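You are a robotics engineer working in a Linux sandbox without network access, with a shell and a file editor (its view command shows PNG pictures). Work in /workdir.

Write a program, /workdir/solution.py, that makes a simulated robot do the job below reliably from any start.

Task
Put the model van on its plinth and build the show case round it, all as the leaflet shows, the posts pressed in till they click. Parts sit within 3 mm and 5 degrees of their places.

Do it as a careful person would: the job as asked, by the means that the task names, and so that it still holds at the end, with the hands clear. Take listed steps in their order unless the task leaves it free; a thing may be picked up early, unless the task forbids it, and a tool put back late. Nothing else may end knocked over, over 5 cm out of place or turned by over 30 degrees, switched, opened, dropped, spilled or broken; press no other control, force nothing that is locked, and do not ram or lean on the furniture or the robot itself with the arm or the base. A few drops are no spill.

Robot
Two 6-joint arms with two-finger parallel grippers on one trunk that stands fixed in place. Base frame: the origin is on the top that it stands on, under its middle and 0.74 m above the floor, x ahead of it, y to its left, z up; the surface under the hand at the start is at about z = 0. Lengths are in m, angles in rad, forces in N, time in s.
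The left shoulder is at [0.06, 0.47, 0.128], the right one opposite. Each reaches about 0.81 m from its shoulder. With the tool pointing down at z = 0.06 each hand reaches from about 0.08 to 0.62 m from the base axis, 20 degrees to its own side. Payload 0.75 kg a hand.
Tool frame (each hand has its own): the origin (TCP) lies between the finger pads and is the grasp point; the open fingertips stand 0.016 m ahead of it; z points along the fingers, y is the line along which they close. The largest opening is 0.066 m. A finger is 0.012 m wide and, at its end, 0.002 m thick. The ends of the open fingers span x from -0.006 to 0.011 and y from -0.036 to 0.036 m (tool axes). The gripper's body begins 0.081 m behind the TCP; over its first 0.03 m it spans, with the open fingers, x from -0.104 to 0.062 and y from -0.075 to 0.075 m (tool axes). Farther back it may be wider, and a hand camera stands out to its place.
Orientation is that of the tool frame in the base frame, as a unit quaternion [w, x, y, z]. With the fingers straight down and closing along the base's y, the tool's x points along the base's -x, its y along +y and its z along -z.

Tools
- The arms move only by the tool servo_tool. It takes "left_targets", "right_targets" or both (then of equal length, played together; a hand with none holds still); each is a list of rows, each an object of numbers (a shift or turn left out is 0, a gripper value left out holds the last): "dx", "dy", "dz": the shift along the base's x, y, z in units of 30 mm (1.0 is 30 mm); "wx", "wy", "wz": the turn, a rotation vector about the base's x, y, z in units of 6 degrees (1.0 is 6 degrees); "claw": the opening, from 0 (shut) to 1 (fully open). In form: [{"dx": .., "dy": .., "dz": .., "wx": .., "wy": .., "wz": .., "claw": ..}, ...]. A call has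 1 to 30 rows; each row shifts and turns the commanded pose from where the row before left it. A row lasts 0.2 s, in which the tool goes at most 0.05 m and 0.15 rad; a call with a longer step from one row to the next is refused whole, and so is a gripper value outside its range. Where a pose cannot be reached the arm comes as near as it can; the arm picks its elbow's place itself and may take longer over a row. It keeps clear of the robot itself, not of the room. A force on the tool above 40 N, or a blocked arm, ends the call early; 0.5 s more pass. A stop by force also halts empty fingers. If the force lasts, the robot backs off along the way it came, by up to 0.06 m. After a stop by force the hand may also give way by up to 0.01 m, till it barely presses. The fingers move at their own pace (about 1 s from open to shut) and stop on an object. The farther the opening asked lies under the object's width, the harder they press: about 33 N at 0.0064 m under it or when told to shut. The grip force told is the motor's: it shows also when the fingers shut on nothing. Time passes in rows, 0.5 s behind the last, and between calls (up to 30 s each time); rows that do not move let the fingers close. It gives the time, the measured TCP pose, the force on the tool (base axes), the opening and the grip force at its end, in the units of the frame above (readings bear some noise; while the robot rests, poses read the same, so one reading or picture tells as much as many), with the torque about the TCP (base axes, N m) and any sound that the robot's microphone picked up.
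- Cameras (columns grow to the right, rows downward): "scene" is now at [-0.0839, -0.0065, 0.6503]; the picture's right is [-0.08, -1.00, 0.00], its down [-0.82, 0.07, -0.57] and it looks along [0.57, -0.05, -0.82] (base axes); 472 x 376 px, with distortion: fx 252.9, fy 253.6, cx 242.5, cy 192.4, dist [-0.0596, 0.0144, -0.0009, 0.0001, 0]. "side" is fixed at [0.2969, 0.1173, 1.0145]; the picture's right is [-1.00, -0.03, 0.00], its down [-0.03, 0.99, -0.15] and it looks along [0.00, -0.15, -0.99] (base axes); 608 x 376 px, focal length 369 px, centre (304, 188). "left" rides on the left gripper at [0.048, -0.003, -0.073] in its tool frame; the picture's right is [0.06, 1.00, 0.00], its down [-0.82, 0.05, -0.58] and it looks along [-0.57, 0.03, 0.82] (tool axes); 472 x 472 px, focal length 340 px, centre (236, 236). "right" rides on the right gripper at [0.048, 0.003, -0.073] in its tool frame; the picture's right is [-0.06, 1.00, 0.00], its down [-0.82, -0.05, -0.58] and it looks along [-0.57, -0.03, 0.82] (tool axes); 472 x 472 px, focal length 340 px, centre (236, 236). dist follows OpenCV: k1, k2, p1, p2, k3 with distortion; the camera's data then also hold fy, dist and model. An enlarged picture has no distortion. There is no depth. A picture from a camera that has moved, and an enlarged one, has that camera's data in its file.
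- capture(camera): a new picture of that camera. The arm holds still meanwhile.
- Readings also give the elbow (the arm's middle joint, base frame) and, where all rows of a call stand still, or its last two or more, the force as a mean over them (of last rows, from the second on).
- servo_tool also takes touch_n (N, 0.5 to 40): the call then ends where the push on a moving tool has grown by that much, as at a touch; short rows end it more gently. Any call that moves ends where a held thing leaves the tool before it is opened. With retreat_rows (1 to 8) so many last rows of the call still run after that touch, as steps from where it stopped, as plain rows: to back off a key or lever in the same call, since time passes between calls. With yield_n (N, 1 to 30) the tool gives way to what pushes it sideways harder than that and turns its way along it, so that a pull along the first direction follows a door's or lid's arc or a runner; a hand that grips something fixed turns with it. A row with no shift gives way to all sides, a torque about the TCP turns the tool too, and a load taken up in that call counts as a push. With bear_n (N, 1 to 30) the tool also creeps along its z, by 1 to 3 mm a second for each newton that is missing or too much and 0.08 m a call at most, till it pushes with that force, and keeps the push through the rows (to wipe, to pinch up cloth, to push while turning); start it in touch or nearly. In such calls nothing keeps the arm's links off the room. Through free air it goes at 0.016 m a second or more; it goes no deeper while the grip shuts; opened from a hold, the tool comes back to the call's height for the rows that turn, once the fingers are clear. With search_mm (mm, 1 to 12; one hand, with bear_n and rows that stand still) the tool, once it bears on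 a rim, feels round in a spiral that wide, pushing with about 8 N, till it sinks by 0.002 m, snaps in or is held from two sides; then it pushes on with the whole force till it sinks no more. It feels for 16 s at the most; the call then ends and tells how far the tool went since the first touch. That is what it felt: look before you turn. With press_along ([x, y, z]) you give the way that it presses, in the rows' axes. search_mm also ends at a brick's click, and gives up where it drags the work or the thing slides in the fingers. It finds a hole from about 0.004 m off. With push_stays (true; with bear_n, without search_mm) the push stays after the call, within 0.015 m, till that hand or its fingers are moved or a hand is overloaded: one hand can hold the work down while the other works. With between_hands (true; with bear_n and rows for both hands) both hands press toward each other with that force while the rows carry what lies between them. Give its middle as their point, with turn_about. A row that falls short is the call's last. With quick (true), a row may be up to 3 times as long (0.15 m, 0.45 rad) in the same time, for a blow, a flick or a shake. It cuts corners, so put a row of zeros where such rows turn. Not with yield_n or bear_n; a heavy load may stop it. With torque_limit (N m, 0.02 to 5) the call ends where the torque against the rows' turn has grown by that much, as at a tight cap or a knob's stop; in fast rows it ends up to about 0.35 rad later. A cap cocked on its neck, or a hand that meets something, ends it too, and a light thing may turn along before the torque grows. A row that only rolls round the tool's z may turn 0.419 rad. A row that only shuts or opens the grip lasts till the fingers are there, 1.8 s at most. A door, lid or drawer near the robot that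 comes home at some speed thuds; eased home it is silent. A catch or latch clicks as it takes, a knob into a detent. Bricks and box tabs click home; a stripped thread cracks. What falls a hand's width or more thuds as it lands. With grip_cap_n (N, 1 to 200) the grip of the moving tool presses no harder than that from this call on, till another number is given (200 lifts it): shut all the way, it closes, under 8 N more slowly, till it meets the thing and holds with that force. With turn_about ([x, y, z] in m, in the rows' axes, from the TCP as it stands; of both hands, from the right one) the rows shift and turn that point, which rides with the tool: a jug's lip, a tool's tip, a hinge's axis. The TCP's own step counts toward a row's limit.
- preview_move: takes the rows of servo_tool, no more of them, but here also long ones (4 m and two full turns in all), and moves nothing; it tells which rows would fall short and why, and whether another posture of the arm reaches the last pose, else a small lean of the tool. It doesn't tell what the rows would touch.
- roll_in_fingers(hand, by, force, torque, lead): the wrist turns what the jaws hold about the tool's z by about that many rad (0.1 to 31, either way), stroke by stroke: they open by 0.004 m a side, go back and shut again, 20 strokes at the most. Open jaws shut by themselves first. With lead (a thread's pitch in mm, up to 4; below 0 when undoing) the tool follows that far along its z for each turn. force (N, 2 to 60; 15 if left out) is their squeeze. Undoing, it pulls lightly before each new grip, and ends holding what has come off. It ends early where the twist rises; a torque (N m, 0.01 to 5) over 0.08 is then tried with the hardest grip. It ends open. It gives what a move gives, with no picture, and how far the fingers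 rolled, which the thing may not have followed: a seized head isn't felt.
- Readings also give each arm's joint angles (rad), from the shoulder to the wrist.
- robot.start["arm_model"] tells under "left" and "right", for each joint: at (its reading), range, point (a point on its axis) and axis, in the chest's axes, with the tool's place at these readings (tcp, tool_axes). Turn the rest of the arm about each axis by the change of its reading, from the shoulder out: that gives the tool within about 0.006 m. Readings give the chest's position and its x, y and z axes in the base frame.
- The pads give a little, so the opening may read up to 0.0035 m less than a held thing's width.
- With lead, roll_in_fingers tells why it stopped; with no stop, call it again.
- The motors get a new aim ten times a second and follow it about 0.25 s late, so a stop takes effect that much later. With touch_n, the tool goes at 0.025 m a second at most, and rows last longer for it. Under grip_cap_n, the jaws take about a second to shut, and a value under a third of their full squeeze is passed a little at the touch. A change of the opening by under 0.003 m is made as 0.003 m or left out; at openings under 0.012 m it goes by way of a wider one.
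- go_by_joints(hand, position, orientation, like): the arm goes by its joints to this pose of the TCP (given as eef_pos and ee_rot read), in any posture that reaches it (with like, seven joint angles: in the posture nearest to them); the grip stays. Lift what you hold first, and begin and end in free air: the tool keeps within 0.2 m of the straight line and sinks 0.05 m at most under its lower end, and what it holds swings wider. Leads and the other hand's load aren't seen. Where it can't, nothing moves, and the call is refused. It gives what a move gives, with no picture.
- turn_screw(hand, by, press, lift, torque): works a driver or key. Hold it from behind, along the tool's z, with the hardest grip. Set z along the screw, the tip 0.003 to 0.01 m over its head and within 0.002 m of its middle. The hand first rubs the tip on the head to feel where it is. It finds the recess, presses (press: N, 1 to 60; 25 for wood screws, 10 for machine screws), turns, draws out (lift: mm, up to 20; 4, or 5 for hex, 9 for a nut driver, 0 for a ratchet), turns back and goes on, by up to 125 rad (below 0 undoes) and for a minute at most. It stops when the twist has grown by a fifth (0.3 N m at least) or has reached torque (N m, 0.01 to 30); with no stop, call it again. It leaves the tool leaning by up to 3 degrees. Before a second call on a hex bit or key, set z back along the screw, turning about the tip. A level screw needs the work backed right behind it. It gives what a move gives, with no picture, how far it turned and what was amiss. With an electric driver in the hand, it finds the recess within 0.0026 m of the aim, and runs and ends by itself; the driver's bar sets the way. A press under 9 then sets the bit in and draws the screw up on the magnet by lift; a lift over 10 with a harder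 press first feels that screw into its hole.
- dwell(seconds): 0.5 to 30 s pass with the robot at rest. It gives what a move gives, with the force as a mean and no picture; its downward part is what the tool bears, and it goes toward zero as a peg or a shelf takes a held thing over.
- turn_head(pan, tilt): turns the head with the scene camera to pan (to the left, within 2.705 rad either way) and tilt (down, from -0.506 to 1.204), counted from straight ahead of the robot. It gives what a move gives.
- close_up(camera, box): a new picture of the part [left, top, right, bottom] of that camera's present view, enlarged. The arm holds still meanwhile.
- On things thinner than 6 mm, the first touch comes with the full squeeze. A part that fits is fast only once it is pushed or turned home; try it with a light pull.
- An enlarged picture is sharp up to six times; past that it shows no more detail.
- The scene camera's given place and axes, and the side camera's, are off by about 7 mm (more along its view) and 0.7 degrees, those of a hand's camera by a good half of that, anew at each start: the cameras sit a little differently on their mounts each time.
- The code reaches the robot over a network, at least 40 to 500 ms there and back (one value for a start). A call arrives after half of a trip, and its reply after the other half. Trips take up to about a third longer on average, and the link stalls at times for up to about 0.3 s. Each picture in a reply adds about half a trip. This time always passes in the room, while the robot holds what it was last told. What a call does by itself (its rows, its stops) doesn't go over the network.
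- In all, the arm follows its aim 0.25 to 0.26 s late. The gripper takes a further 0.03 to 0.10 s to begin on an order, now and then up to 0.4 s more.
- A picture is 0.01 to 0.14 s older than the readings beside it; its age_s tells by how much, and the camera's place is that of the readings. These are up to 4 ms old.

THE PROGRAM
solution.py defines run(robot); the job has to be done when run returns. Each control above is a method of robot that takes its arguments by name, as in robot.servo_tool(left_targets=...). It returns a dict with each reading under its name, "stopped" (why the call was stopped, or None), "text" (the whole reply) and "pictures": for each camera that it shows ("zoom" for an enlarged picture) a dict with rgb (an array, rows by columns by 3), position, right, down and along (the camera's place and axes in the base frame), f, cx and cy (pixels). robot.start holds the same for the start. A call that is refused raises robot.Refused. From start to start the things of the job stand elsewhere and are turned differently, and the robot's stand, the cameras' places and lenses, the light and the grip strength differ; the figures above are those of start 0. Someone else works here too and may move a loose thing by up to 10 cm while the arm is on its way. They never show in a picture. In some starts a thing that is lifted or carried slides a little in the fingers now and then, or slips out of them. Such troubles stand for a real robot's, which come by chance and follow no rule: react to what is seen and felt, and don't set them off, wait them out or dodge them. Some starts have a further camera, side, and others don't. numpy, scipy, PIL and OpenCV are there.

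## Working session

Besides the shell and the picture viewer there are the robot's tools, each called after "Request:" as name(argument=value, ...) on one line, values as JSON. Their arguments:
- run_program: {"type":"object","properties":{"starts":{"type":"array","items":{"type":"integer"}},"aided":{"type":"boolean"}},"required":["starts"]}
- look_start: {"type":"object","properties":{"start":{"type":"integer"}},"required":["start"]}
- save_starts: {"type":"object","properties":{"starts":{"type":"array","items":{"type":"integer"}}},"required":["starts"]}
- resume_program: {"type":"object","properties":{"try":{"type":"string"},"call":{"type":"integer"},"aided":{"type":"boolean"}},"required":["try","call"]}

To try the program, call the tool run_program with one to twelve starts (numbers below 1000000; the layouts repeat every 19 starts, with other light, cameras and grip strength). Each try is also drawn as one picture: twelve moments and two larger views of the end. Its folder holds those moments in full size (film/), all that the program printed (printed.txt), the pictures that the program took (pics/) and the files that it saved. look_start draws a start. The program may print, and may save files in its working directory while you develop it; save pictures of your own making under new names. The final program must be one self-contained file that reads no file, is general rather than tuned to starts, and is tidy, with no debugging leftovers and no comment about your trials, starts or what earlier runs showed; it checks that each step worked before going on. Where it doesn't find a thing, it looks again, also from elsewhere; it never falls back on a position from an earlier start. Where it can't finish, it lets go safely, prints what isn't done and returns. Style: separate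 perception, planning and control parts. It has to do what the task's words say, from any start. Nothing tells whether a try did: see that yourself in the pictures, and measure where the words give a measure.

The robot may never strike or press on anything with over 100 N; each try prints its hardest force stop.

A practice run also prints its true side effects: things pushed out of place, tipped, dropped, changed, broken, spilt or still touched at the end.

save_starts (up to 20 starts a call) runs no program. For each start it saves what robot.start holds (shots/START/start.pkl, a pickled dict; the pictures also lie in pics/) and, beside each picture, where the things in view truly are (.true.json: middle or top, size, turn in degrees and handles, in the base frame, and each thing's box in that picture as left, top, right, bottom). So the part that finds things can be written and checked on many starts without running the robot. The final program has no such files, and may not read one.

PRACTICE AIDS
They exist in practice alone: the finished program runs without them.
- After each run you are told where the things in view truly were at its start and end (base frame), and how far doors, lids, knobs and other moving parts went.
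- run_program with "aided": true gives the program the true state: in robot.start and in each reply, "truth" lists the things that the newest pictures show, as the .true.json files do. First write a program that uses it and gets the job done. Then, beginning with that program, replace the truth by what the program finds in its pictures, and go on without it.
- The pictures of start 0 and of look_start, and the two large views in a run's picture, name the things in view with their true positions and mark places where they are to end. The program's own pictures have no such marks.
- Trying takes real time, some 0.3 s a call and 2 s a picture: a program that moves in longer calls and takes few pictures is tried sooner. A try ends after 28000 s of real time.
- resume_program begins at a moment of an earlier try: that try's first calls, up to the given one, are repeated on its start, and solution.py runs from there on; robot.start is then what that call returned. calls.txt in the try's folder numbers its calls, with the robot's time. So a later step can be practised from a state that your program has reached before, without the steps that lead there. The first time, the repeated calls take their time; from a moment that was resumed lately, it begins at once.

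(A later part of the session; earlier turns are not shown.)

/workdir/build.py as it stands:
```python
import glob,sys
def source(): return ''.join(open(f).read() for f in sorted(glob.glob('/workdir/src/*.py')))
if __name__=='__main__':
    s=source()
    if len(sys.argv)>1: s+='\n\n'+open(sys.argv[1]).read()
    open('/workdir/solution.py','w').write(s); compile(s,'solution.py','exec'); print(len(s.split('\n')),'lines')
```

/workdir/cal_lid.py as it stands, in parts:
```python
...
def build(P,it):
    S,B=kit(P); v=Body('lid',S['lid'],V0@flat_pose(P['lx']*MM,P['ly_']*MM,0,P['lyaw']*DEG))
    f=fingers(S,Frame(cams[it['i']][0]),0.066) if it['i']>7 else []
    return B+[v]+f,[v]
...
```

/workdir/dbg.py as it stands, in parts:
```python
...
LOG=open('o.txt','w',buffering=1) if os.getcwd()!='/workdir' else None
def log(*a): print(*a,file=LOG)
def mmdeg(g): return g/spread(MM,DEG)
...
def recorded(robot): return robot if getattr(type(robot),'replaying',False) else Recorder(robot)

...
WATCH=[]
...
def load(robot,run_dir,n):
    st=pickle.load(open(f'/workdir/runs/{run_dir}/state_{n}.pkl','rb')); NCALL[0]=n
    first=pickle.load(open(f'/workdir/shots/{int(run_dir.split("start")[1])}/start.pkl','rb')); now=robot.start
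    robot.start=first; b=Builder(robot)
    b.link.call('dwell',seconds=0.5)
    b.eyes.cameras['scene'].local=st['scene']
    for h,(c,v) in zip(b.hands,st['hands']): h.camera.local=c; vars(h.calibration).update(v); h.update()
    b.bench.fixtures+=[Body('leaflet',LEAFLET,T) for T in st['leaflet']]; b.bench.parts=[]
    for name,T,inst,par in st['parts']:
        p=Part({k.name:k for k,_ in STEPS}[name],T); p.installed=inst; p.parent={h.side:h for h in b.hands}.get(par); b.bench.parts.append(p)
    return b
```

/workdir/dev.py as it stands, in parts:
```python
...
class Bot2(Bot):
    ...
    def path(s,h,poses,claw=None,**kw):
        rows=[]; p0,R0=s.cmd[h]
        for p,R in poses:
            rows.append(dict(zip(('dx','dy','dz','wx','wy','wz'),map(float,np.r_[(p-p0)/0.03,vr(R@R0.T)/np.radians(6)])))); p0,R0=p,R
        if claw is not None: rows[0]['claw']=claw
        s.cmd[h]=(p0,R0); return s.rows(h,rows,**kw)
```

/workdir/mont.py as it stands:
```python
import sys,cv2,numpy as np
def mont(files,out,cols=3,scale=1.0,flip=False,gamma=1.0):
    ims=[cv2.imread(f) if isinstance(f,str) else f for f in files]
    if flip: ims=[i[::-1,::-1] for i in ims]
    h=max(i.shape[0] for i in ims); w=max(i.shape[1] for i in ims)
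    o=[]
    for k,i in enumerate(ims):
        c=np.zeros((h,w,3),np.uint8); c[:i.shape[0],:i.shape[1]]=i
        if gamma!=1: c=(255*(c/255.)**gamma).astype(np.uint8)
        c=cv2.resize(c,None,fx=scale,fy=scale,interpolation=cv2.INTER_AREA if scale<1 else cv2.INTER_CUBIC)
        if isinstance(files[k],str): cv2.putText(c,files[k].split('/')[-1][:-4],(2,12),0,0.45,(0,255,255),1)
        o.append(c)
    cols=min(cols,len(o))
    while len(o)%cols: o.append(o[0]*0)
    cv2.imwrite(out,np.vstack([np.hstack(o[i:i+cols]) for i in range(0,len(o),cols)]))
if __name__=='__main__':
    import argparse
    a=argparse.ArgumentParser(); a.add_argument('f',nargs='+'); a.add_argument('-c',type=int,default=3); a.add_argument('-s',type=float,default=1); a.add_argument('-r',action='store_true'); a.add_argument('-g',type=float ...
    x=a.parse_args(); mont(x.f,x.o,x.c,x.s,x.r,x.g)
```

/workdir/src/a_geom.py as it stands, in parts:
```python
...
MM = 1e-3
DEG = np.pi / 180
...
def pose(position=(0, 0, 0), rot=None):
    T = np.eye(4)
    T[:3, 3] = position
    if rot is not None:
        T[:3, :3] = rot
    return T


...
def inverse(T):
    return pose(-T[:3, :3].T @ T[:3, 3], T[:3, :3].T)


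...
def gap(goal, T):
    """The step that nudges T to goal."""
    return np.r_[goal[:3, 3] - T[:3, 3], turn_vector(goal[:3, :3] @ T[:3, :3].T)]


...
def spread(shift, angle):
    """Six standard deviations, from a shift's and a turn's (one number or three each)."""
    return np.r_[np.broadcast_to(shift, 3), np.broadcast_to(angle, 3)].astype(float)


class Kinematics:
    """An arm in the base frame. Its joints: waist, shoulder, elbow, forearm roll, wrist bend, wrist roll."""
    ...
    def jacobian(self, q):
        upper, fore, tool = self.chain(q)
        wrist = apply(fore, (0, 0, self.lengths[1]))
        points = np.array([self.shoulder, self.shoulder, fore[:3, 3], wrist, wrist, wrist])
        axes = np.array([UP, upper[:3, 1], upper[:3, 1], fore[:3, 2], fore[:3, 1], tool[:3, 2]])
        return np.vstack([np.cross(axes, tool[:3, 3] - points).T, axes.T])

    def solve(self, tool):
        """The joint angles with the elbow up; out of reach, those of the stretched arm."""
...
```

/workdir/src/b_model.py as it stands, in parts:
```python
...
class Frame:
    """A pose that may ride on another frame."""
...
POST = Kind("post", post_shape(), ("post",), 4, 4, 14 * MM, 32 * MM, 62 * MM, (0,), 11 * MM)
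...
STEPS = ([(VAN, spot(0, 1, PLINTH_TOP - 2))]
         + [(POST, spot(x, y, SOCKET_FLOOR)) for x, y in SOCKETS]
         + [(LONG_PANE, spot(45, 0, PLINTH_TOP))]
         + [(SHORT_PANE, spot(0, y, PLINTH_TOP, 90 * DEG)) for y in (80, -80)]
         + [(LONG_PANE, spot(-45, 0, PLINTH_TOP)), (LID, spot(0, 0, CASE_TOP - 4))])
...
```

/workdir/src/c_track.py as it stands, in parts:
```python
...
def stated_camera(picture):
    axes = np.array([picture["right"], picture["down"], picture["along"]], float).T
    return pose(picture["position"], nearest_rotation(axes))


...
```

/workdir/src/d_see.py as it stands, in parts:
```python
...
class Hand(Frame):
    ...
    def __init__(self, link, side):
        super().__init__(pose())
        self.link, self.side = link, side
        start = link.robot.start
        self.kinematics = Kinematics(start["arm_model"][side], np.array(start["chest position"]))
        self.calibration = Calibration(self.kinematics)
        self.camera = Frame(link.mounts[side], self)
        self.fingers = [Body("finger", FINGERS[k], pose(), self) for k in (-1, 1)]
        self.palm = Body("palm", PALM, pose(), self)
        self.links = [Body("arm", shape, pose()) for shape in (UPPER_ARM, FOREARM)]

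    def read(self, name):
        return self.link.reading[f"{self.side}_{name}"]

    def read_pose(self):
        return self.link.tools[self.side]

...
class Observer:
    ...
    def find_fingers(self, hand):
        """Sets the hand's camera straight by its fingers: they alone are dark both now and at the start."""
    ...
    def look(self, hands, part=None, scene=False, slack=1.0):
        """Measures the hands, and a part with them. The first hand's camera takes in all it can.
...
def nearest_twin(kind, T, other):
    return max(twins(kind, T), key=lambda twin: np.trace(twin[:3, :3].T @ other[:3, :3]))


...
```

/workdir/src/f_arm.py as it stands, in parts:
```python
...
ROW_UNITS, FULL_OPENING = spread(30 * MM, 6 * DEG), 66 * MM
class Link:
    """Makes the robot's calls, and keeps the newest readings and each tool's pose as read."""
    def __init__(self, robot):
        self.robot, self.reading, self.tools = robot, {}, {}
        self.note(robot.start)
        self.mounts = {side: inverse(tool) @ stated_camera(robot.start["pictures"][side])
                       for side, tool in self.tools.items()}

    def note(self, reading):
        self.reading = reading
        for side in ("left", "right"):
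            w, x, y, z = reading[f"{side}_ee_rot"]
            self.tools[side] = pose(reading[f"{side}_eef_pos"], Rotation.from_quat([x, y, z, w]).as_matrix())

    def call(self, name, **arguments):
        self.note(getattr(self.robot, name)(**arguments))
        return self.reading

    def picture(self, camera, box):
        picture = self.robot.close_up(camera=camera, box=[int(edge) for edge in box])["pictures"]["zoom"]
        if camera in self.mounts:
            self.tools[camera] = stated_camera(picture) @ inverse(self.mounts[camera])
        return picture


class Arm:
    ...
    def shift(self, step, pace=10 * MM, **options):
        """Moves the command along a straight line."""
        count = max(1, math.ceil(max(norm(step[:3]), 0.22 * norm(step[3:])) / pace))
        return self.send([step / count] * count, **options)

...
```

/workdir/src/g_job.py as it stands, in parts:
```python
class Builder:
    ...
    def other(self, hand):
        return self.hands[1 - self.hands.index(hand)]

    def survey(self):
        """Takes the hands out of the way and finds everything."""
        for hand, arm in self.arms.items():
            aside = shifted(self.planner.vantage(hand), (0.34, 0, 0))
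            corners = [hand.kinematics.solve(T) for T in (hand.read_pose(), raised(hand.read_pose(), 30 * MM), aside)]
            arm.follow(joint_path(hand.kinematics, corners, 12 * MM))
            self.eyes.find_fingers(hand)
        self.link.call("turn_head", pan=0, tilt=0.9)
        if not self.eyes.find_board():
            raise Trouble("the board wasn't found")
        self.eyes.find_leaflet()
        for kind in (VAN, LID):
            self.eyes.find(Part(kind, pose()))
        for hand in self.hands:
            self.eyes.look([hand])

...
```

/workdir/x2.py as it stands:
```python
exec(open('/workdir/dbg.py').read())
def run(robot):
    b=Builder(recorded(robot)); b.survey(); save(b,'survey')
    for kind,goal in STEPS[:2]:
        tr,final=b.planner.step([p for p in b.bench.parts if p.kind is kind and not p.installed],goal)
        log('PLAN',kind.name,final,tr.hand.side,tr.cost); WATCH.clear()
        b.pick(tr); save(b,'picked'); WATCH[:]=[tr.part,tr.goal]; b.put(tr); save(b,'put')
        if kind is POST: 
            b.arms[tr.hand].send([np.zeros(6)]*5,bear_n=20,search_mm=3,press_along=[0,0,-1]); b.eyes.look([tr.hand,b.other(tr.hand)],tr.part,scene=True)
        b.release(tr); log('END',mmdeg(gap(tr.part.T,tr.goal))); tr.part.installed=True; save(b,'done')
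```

View /workdir/runs/015_start6/film.png

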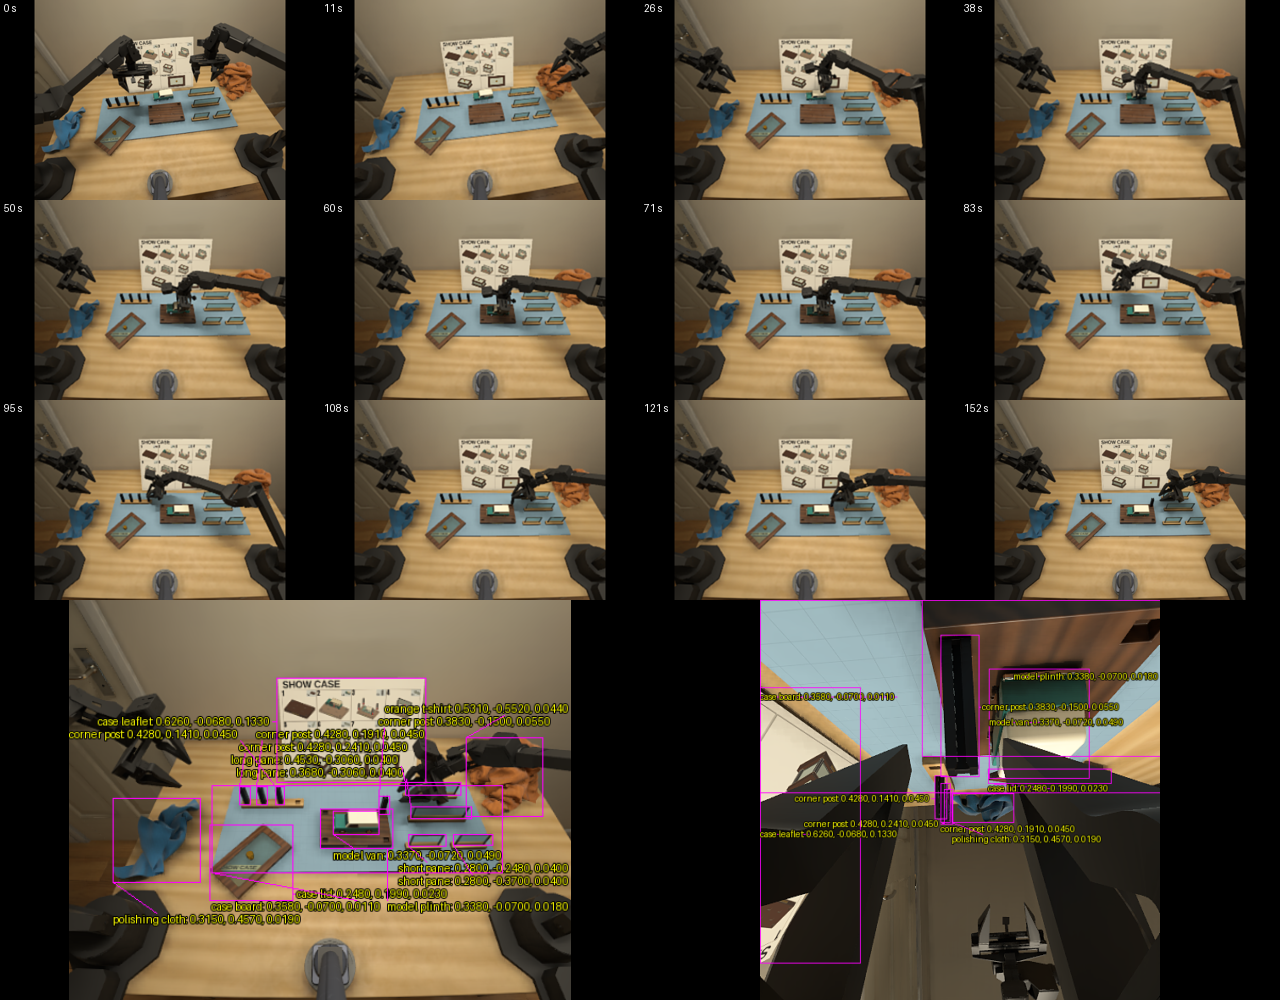

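```bash
cd /workdir && cat > /tmp/m.py <<'E'
import sys; sys.path.insert(0,'/workdir'); import build,pickle
exec(build.source()); np.set_printoptions(suppress=True,precision=2,linewidth=200)
f=open(sys.argv[1]+'/rec.pkl','rb'); st=pickle.load(f)
class R: start=st
L=Link(R); k=0
print({s:(gap(m,pose())/spread(MM,DEG)) for s,m in L.mounts.items()}, st['pictures']['right'].keys())
while True:
    try: n,a,r=pickle.load(f)
    except EOFError: break
    k+=1
    if n!='close_up': L.note(r); last=n
    elif a['camera']=='right':
        T=stated_camera(r['pictures']['zoom'])@inverse(L.mounts['right']); print(k,gap(T,L.tools['right'])/spread(MM,DEG), gap(inverse(L.tools['right'])@T,pose())[:3]*1e3)
E
python /tmp/m.py runs/015_start6; cat runs/015_start6/pics/000_right.json; ls runs/015_start6/pics | tail -3
```

```text
{'left': array([ 47.42,  -2.86, -73.28, -27.98, -26.47,  83.67]), 'right': array([ 47.28,   1.95, -73.56, -26.84, -28.56,  90.19])} dict_keys(['position', 'right', 'down', 'along', 'f', 'cx', 'cy', 'age_s', 'rgb'])
4 [-0.71 -1.09 -0.3  -0.05  0.08 -0.  ] [ 1.06  0.71 -0.38]
16 [-0.8  -1.07 -0.64 -0.    0.07 -0.08] [ 1.25  0.8  -0.09]
19 [-0.48 -1.23  0.04 -0.02 -0.04 -0.03] [ 1.17  0.57 -0.21]
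22 [-0.94 -1.02 -0.34 -0.09  0.08 -0.02] [1.01 1.   0.2 ]
25 [-0.53 -1.4  -0.35 -0.11  0.    0.  ] [1.4  0.61 0.15]
30 [-0.74 -1.42 -0.39 -0.07  0.11  0.06] [1.42 0.82 0.14]
34 [-0.86 -1.16 -0.53 -0.01  0.04  0.02] [1.24 0.88 0.25]
45 [-1.04 -1.97 -1.32 -0.19  0.38  0.1 ] [2.15 1.1  0.94]
52 [-0.78 -1.22 -0.16 -0.13  0.1   0.07] [ 1.22  0.79 -0.07]
63 [-0.76 -1.27 -0.19 -0.03  0.14 -0.01] [ 1.27  0.76 -0.07]
69 [-0.85 -1.52 -0.22 -0.01  0.03  0.04] [ 1.52  0.89 -0.02]
73 [-0.33 -0.4   0.34  0.15 -0.04  0.02] [ 0.05  0.32 -0.52]
79 [-0.82 -0.84 -0.09 -0.07  0.08 -0.02] [ 0.66  0.84 -0.5 ]
82 [-0.78 -0.94 -0.82 -0.11  0.14 -0.06] [ 1.22  0.82 -0.06]
84 [-0.76 -0.94 -0.36 -0.03  0.09 -0.05] [ 0.91  0.79 -0.39]
88 [-1.08 -1.29 -0.45  0.    0.08  0.08] [ 1.2   1.13 -0.55]
101 [-0.88 -1.13 -0.59 -0.    0.09  0.04] [ 1.2   0.92 -0.34]
106 [-0.7  -1.23 -0.49 -0.07  0.15 -0.03] [ 1.19  0.75 -0.51]
114 [-0.6  -1.09 -0.16 -0.09  0.08  0.07] [ 0.87  0.64 -0.63]
118 [-0.45 -0.92 -0.49 -0.05  0.04 -0.03] [ 1.    0.46 -0.29]
124 [-0.96 -1.03 -0.24  0.06  0.01 -0.05] [ 0.92  0.97 -0.5 ]
{"position": [0.2962, -0.2358, 0.3237], "right": [0.0557, 0.9984, -0.0114], "down": [0.8238, -0.0395, 0.5656], "along": [0.5642, -0.0409, -0.8246], "f": 339.5, "cx": 236.0, "cy": 236.0, "age_s": 0.027}146_zoom.png
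147_zoom.json
147_zoom.png
```

```bash
cd /workdir && python - <<'E'
p='src/f_arm.py'; s=open(p).read()
s=s.replace('''        self.robot, self.reading, self.tools = robot, {}, {}
        self.note(robot.start)
        self.mounts = {side: inverse(tool) @ stated_camera(robot.start["pictures"][side])
                       for side, tool in self.tools.items()}
''','''        self.robot, self.reading, self.tools, self.mounts = robot, {}, {}, {}
        self.note(robot.start)
''')
s=s.replace('''        picture = self.robot.close_up(camera=camera, box=[int(edge) for edge in box])["pictures"]["zoom"]
        if camera in self.mounts:
            self.tools[camera] = stated_camera(picture) @ inverse(self.mounts[camera])
''','''        """An arm may creep on after a call; a hand camera's stated place tells where it has got to."""
        picture = self.robot.close_up(camera=camera, box=[int(edge) for edge in box])["pictures"]["zoom"]
        if camera in self.tools:
            mount = self.mounts.setdefault(camera, inverse(self.tools[camera]) @ stated_camera(picture))
            self.tools[camera] = stated_camera(picture) @ inverse(mount)
''')
open(p,'w').write(s)
p='src/d_see.py'; s=open(p).read()
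s=s.replace("self.camera = Frame(link.mounts[side], self)","self.camera = Frame(inverse(self.read_pose()) @ stated_camera(start[\"pictures\"][side]), self)")
open(p,'w').write(s)
p='src/g_job.py'; s=open(p).read()
s=s.replace('''            self.eyes.find_fingers(hand)
        self.link.call("turn_head", pan=0, tilt=0.9)
''','''        self.link.call("turn_head", pan=0, tilt=0.9)
        self.link.call("dwell", seconds=1.5)
        for hand in self.hands:
            self.eyes.find_fingers(hand)
''')
open(p,'w').write(s)
s=open('dbg.py').read()
s=s.replace("b.eyes.cameras['scene'].local=st['scene']","b.eyes.cameras['scene'].local=st['scene']; b.link.mounts=st['mounts']")
s=s.replace("def log(*a): print(*a,file=LOG)","import re\ndef log(*a): print(re.sub(r'\\[ ','[',re.sub(' +',' ',' '.join(map(str,a)))).replace('. ',' ').replace('.]',']').replace('-0 ','0 ').replace(' ]',']'),file=LOG)")
open('dbg.py','w').write(s)
open('x3.py','w').write('''exec(open('/workdir/dbg.py').read())
def run(robot):
    b=load(recorded(robot),'015_start6',116); h=b.hands[1]; a=b.arms[h]; part=[p for p in b.bench.parts if p.parent][0]
    goal=nearest_twin(POST,STEPS[1][1],part.T); WATCH[:]=[part,goal]
    for k in range(16):
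        r=a.shift(np.r_[0,0,-4*MM,0,0,0])
        if k%4==3 or r['stopped'] or 'click' in r['text']: b.eyes.look([h,b.other(h)],part,scene=True)
        if r['stopped'] or 'click' in r['text']: break
    for k in range(6): a.shift(np.r_[0,0,5*MM,0,0,0])
    b.eyes.look([h,b.other(h)],part,scene=True)
''')
E
python build.py x3.py
```

```text
1443 lines
```

Request:
resume_program(try="015_start6", call=116)

```text
start 6: the program ran to its end; ended at 149 s after 28 calls; force stops 1, the hardest at 40 N; side effects: sc post3 is still touched; picture: runs/016_start6/film.png
truly, at the start (base frame, m): model van middle [0.46, -0.07, 0.032], turned -87.0 degrees; long pane middle [0.368, -0.306, 0.04], turned -90.0 degrees; short pane middle [0.28, -0.248, 0.04], turned -90.0 degrees; long pane middle [0.453, -0.306, 0.04], turned -90.0 degrees; short pane middle [0.28, -0.37, 0.04], turned -90.0 degrees; case lid middle [0.248, 0.199, 0.023], turned 140.0 degrees; corner post middle [0.428, 0.241, 0.045], turned -90.0 degrees; corner post middle [0.428, 0.191, 0.045], turned -90.0 degrees; corner post middle [0.428, 0.141, 0.045], turned -90.0 degrees; corner post middle [0.428, 0.091, 0.045], turned -90.0 degrees; model plinth middle [0.338, -0.07, 0.018], turned -90.0 degrees; case board middle [0.358, -0.07, 0.011], turned -90.0 degrees; case leaflet middle [0.626, -0.068, 0.133], turned -90.0 degrees; orange t-shirt middle [0.531, -0.552, 0.044], its own corners (two of the hem, then the upper outer ends) [[0.523, -0.458, 0.003], [0.549, -0.562, 0.002], [0.402, -0.471, 0.012], [0.59, -0.483, 0.001]], the middle of its top edge [0.499, -0.662, 0.005], 12% lying open; polishing cloth middle [0.315, 0.457, 0.019], its own corners [[0.46, 0.417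, 0.001], [0.338, 0.406, 0.001], [0.221, 0.558, 0.018], [0.314, 0.419, 0.042]], 23% lying open
truly, at the end (base frame, m): model van middle [0.336, -0.073, 0.063], turned -92.0 degrees; long pane middle [0.368, -0.306, 0.04], turned -90.0 degrees; short pane middle [0.28, -0.248, 0.04], turned -90.0 degrees; long pane middle [0.453, -0.306, 0.04], turned -90.0 degrees; short pane middle [0.28, -0.37, 0.04], turned -90.0 degrees; case lid middle [0.248, 0.199, 0.023], turned 140.0 degrees; corner post middle [0.428, 0.241, 0.045], turned -90.0 degrees; corner post middle [0.428, 0.191, 0.045], turned -90.0 degrees; corner post middle [0.428, 0.141, 0.045], turned -90.0 degrees; corner post middle [0.38, -0.151, 0.081], turned -92.0 degrees; model plinth middle [0.338, -0.076, 0.032], turned -92.0 degrees; case board middle [0.358, -0.07, 0.011], turned -90.0 degrees; case leaflet middle [0.626, -0.068, 0.133], turned -90.0 degrees; polishing cloth middle [0.315, 0.457, 0.019], its own corners [[0.46, 0.417, 0.001], [0.338, 0.406, 0.001], [0.221, 0.558, 0.018], [0.314, 0.419, 0.042]], 23% lying open; orange t-shirt middle [0.531, -0.552, 0.044], its own corners (two of the hem, then the upper outer ends) [[0.523, -0.458, 0.003], [0.549, -0.562, 0.002], [0.402, -0.471, 0.012], [0.59, -0.483, 0.001]], the middle of its top edge [0.499, -0.662, 0.005], 12% lying open
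```

```bash
cd /workdir && cut -c1-330 runs/016_start6/o.txt
```

```text
 c118 r n1 cmd[0 0 -4 0 0 0] did[0.4 -0.3 -2.8 -0.1 0.1 0] F[2 2 5] op12.9 off[0.9 -1 2.7 -0.5 -0.4 0.4]
 c119 r n1 cmd[0 0 -4 0 0 0] did[0.6 0.2 -0.7 0.4 0.3 -0.6] F[0 -1 12] op12.9 off[1.1 -0.3 2 0 -0.1 -0.2]
 c120 r n1 cmd[0 0 -4 0 0 0] did[0.4 0.7 -0.2 0.4 0.1 -0.1] F[0 -1 15] op12.9 off[1.3 0.8 1.8 0.4 0 -0.2]
 c121 r n1 cmd[0 0 -4 0 0 0] did[0.8 1.5 -0.5 0.3 -0.1 -0.2] F[-1 -2 19] op12.9 off[2.2 2.7 1.3 0.7 -0.1 -0.5]
#1 look t=131 True [0.81/141 0.90/768 0.95/171 0.91/1630] r[-1 -1.1 -0.2 0 0.1 0.1] l[0.1 -0.2 -0.1 -0.2 0.1 0.1] part[1.1 0.9 -2.2 -0.8 2.7 0.4] sd[0.08 0.24 0.07 0.38 0.1 0.31] 1.2s
 c125 r n1 cmd[0 0 -4 0 0 0] did[1.3 2.3 0.1 0.3 -0.1 -0.4] F[-1 -3 23] op12.9 off[1.6 1.9 1.8 -1.7 0.9 -0.5]
 c126 r n1 cmd[0 0 -4 0 0 0] did[0.1 0.1 -0.1 0.4 -0.1 0] F[-5 -6 27] op12.9 off[1.8 2.5 1.7 -1.3 0.8 -0.5]
 c127 r n1 cmd[0 0 -4 0 0 0] did[0.2 0.1 -0.2 0.3 -0.1 -0.2] F[-6 -9 32] op13.2 off[2.1 3 1.5 -0.9 0.7 -0.7]
 c128 r n1 cmd[0 0 -4 0 0 0] did[0.5 0 -0.4 0.3 0 -0.2] F[-12 -13 36] op13.2 off[2.5 3.3 1.1 -0.7 0.6 -0.9]
#2 look t=137 True [0.78/138 0.89/751 0.99/140 0.89/1585] r[-1.3 -1.2 -0.3 -0.1 -0.1 0] l[-0.2 -0.2 0 -0.1 0.1 0.1] part[0.4 0.9 -2.6 -2 3.3 0.1] sd[0.08 0.19 0.04 0.19 0.09 0.26] 1.2s
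 !! servo_tool t=140 stopped in row 1 (right hand): the force on the tool passed its limit at 40 N (the readings are from after the stop); the commanded pose is now the measured one ['heard: snap', 'stops so far: 1, the hardest at 40 N', 'stopped in row 1 (right hand): the force on the tool passed its limit at 40 N (the readings
 c132 r n1 cmd[0 0 -4 0 0 0] did[-0.9 1.4 -11.8 -0.9 0.3 0.4] F[8 5 -11] op12.6 off[-0.9 0.2 -9.6 -5 2.3 0.8]
#3 look t=140 True [0.68/129 0.95/649 0.75/126 0.83/1445] r[-1.2 -1.2 -0.3 -0.1 0.1 0.1] l[-0.1 -0.1 -0.1 -0.1 0.1 0.1] part[0.7 -2.2 0.9 1.1 -2.8 -1.7] sd[0.12 0.56 0.22 0.81 0.16 0.34] 1.2s
 !! servo_tool t=144 None ['stops so far: 1, the hardest at 40 N']
 c136 r n1 cmd[0 0 5 0 0 0] did[-1.2 0.5 2.8 -0.1 0.5 -0.3] F[5 4 -14] op12.6 off[-1.7 -0.5 -8.3 -2.3 0.9 0.9]
 !! servo_tool t=145 None ['stops so far: 1, the hardest at 40 N']
 c137 r n1 cmd[0 0 5 0 0 0] did[-1.4 -0.4 3.5 -0.1 0.3 0.2] F[2 3 -14] op12.6 off[-3.4 -1 -4.7 -2.4 1.2 1.1]
 !! servo_tool t=146 None ['stops so far: 1, the hardest at 40 N']
 c138 r n1 cmd[0 0 5 0 0 0] did[-0.5 -0.1 5 0.1 0.1 0.1] F[0 3 -14] op12.6 off[-4 -1 0.2 -2.3 1.3 1.2]
 !! servo_tool t=146 None ['stops so far: 1, the hardest at 40 N']
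 c139 r n1 cmd[0 0 5 0 0 0] did[-0.1 0 4.4 0 -0.1 0.2] F[1 3 -14] op12.6 off[-4 -1 4.6 -2.3 1.2 1.3]
 !! servo_tool t=147 None ['stops so far: 1, the hardest at 40 N']
 c140 r n1 cmd[0 0 5 0 0 0] did[0 0.2 5.3 0 -0.1 0] F[0 3 -14] op12.6 off[-3.9 -0.8 9.8 -2.3 1.1 1.3]
 !! servo_tool t=148 None ['stops so far: 1, the hardest at 40 N']
 c141 r n1 cmd[0 0 5 0 0 0] did[0.3 0.5 4.8 0 0.2 0.1] F[0 2 -14] op12.6 off[-3.7 -0.2 14.6 -2.2 1.2 1.4]
#4 look t=148 True [0.35/187 0.40/555 0.62/82 0.60/980] r[-0.5 -0.9 -0.5 0 0.1 -0.1] l[0.4 -0.3 -0.3 -0.1 0 0.1] part[-0.8 0.1 1.2 0.3 -0.9 0.4] sd[0.5 1.21 0.9 0.93 0.27 0.48] 0.8s
```

```bash
cd /workdir && python mont.py runs/015_start6/L023*.jpg runs/015_start6/L024*.jpg -c 1 -s 1.0
```

```text
(no output)
```

View /workdir/pics/m.png

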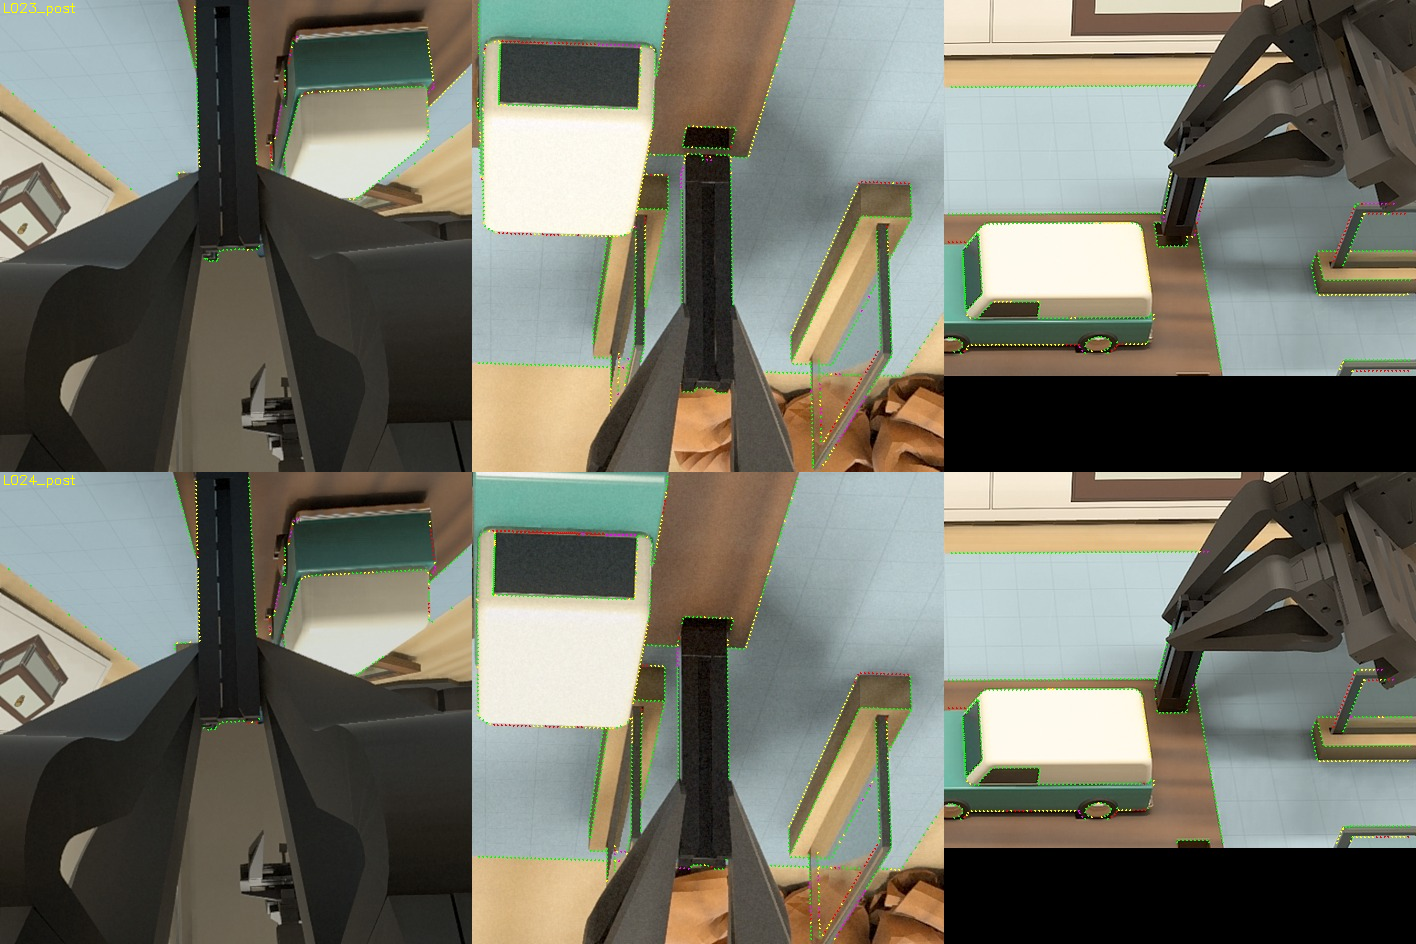

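```bash
cd /workdir && python -c "
import cv2,numpy as np
o=[]
for n in(22,23,24,25):
    a=cv2.imread(f'runs/015_start6/L0{n}_post.jpg'); o.append(cv2.resize(a[100:270,944+190:944+300],None,fx=3.2,fy=3.2,interpolation=cv2.INTER_CUBIC))
cv2.imwrite('pics/m.png',np.hstack(o))"
```

```text
(no output)
```

View /workdir/pics/m.png

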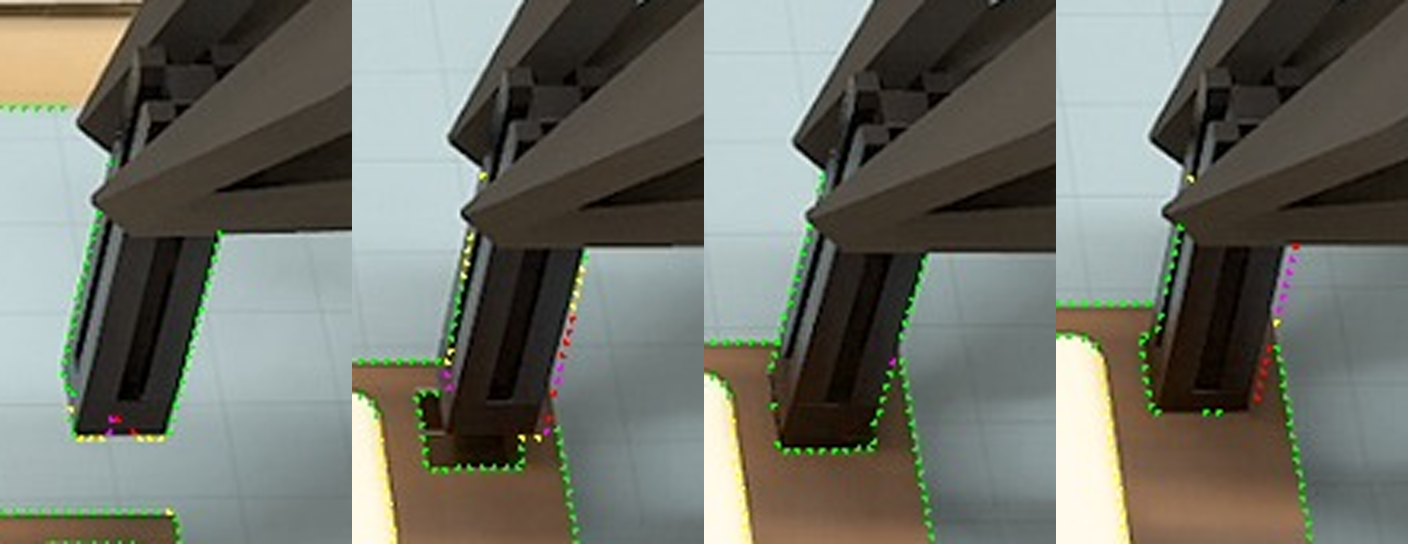

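```bash
cd /workdir && cat > /tmp/k.py <<'E'
import sys; sys.path.insert(0,'/workdir'); import build,pickle
exec(build.source()); np.set_printoptions(suppress=True,precision=2,linewidth=200)
X=[];Y=[]
for run in('015_start6','016_start6'):
    f=open(f'runs/{run}/rec.pkl','rb'); st=pickle.load(f)
    s0=pickle.load(open('shots/6/start.pkl','rb'))
    class R: start=st
    L=Link(R); K=Kinematics(s0['arm_model']['right'],np.array(s0['chest position'])); last=None
    while True:
        try: n,a,r=pickle.load(f)
        except EOFError: break
        if n=='close_up': continue
        T0=L.tools['right']; r0=L.reading; L.note(r); T1=L.tools['right']
        if n=='servo_tool' and 'right_targets' in a and len(a['right_targets'])==1 and not r['stopped'] and 'bear_n' not in a and not r0.get('stopped'):
            row=a['right_targets'][0]; step=np.array([row[k] for k in("dx","dy","dz","wx","wy","wz")])*ROW_UNITS
            J=K.jacobian(K.solve(T1)); dq=np.linalg.solve(J,step-gap(T1,T0))
            W=lambda r: np.r_[r['right_wrist_force'],r['right_torque']]
            X.append(dq); Y.append(-J.T@(W(r)-W(r0)))
X=np.array(X);Y=np.array(Y); print(len(X))
for j in range(6):
    k=(X[:,j]@Y[:,j])/(X[:,j]@X[:,j]); print(j,round(k,1),round(np.corrcoef(X[:,j],Y[:,j])[0,1],2), round((Y[:,j]@Y[:,j])/(X[:,j]@Y[:,j]),1))
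E
python /tmp/k.py
```

```text
61
0 19.8 0.08 3118.2
1 64.6 0.3 648.9
2 245.4 0.64 591.7
3 -6.8 -0.15 -343.9
4 -28.9 -0.15 -1308.1
5 2.8 0.2 68.7
```

```bash
cd /workdir && cat >> /tmp/k.py <<'E'
i=len(X)-15
print(X[i+1:i+9].sum(0)*1e3,Y[i+1:i+9].sum(0),Y[i+1:i+9].sum(0)/X[i+1:i+9].sum(0))
print(np.c_[X[i:]*1e3,Y[i:]])
E
python /tmp/k.py | tail -18
```

```text
4 -28.9 -0.15 -1308.1
5 2.8 0.2 68.7
[  5.24  35.36  24.73  -0.05 -39.05 -46.72] [ 1.07 12.32  6.84 -2.1  -2.59 -0.21] [  204.53   348.56   276.42 39752.16    66.33     4.58]
[[ -4.04  -0.81   3.02   5.44   1.91   0.58  -0.83  -0.52  -1.39   0.39  -0.17   0.1 ]
 [  1.87  -3.44  11.02  13.51 -15.36  -7.28  -0.17   0.89   1.35  -0.28  -0.25   0.09]
 [  1.13   1.36   3.63   6.29  -4.45  -7.12   0.46   0.95   2.19  -0.57   0.34   0.  ]
 [  1.83   5.74   0.36  -5.99  -3.06  -9.28   0.26   2.9    0.91  -0.22  -0.65  -0.09]
 [  1.32   4.98   3.95  -1.77  -7.66  -5.21   0.15   1.15   0.72  -0.28  -0.19  -0.06]
 [ -1.65   4.46   4.01  -3.04  -0.86  -5.82  -0.29   1.3    0.44  -0.19  -0.49   0.02]
 [ -1.65   6.67   1.78  -3.4    0.26  -8.17   0.52   1.98   1.39  -0.45  -0.08  -0.08]
 [  1.63   7.28   0.78  -2.47  -5.91  -0.35  -0.55   1.35  -0.49  -0.    -0.81  -0.01]
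 [  0.76   8.32  -0.8   -3.16  -2.01  -3.49   0.7    1.8    0.33  -0.12  -0.45  -0.09]
 [  1.3    6.92   1.32  -0.14  -3.63  -6.28  -0.76   1.46  -0.88   0.12  -1.13   0.01]
 [ -0.08  -1.72  -2.25   1.82  -2.53  -1.04  -0.55  -0.32  -1.18   0.32  -0.53   0.05]
 [  0.69   0.21  -1.58  -2.32  -1.37   2.43  -0.37  -0.04  -0.46   0.1   -0.27   0.01]
 [  0.5   -1.8   -0.13  -1.07  -0.45   4.92   0.13  -0.19   0.04  -0.02   0.09  -0.04]
 [ -0.78   1.28  -1.07  -0.67   3.     0.87  -0.21   0.15  -0.07   0.03  -0.12   0.04]
 [  0.28  -3.33   3.76   0.98  -2.99  -1.83   0.2   -0.12  -0.05   0.02   0.07  -0.01]]
```

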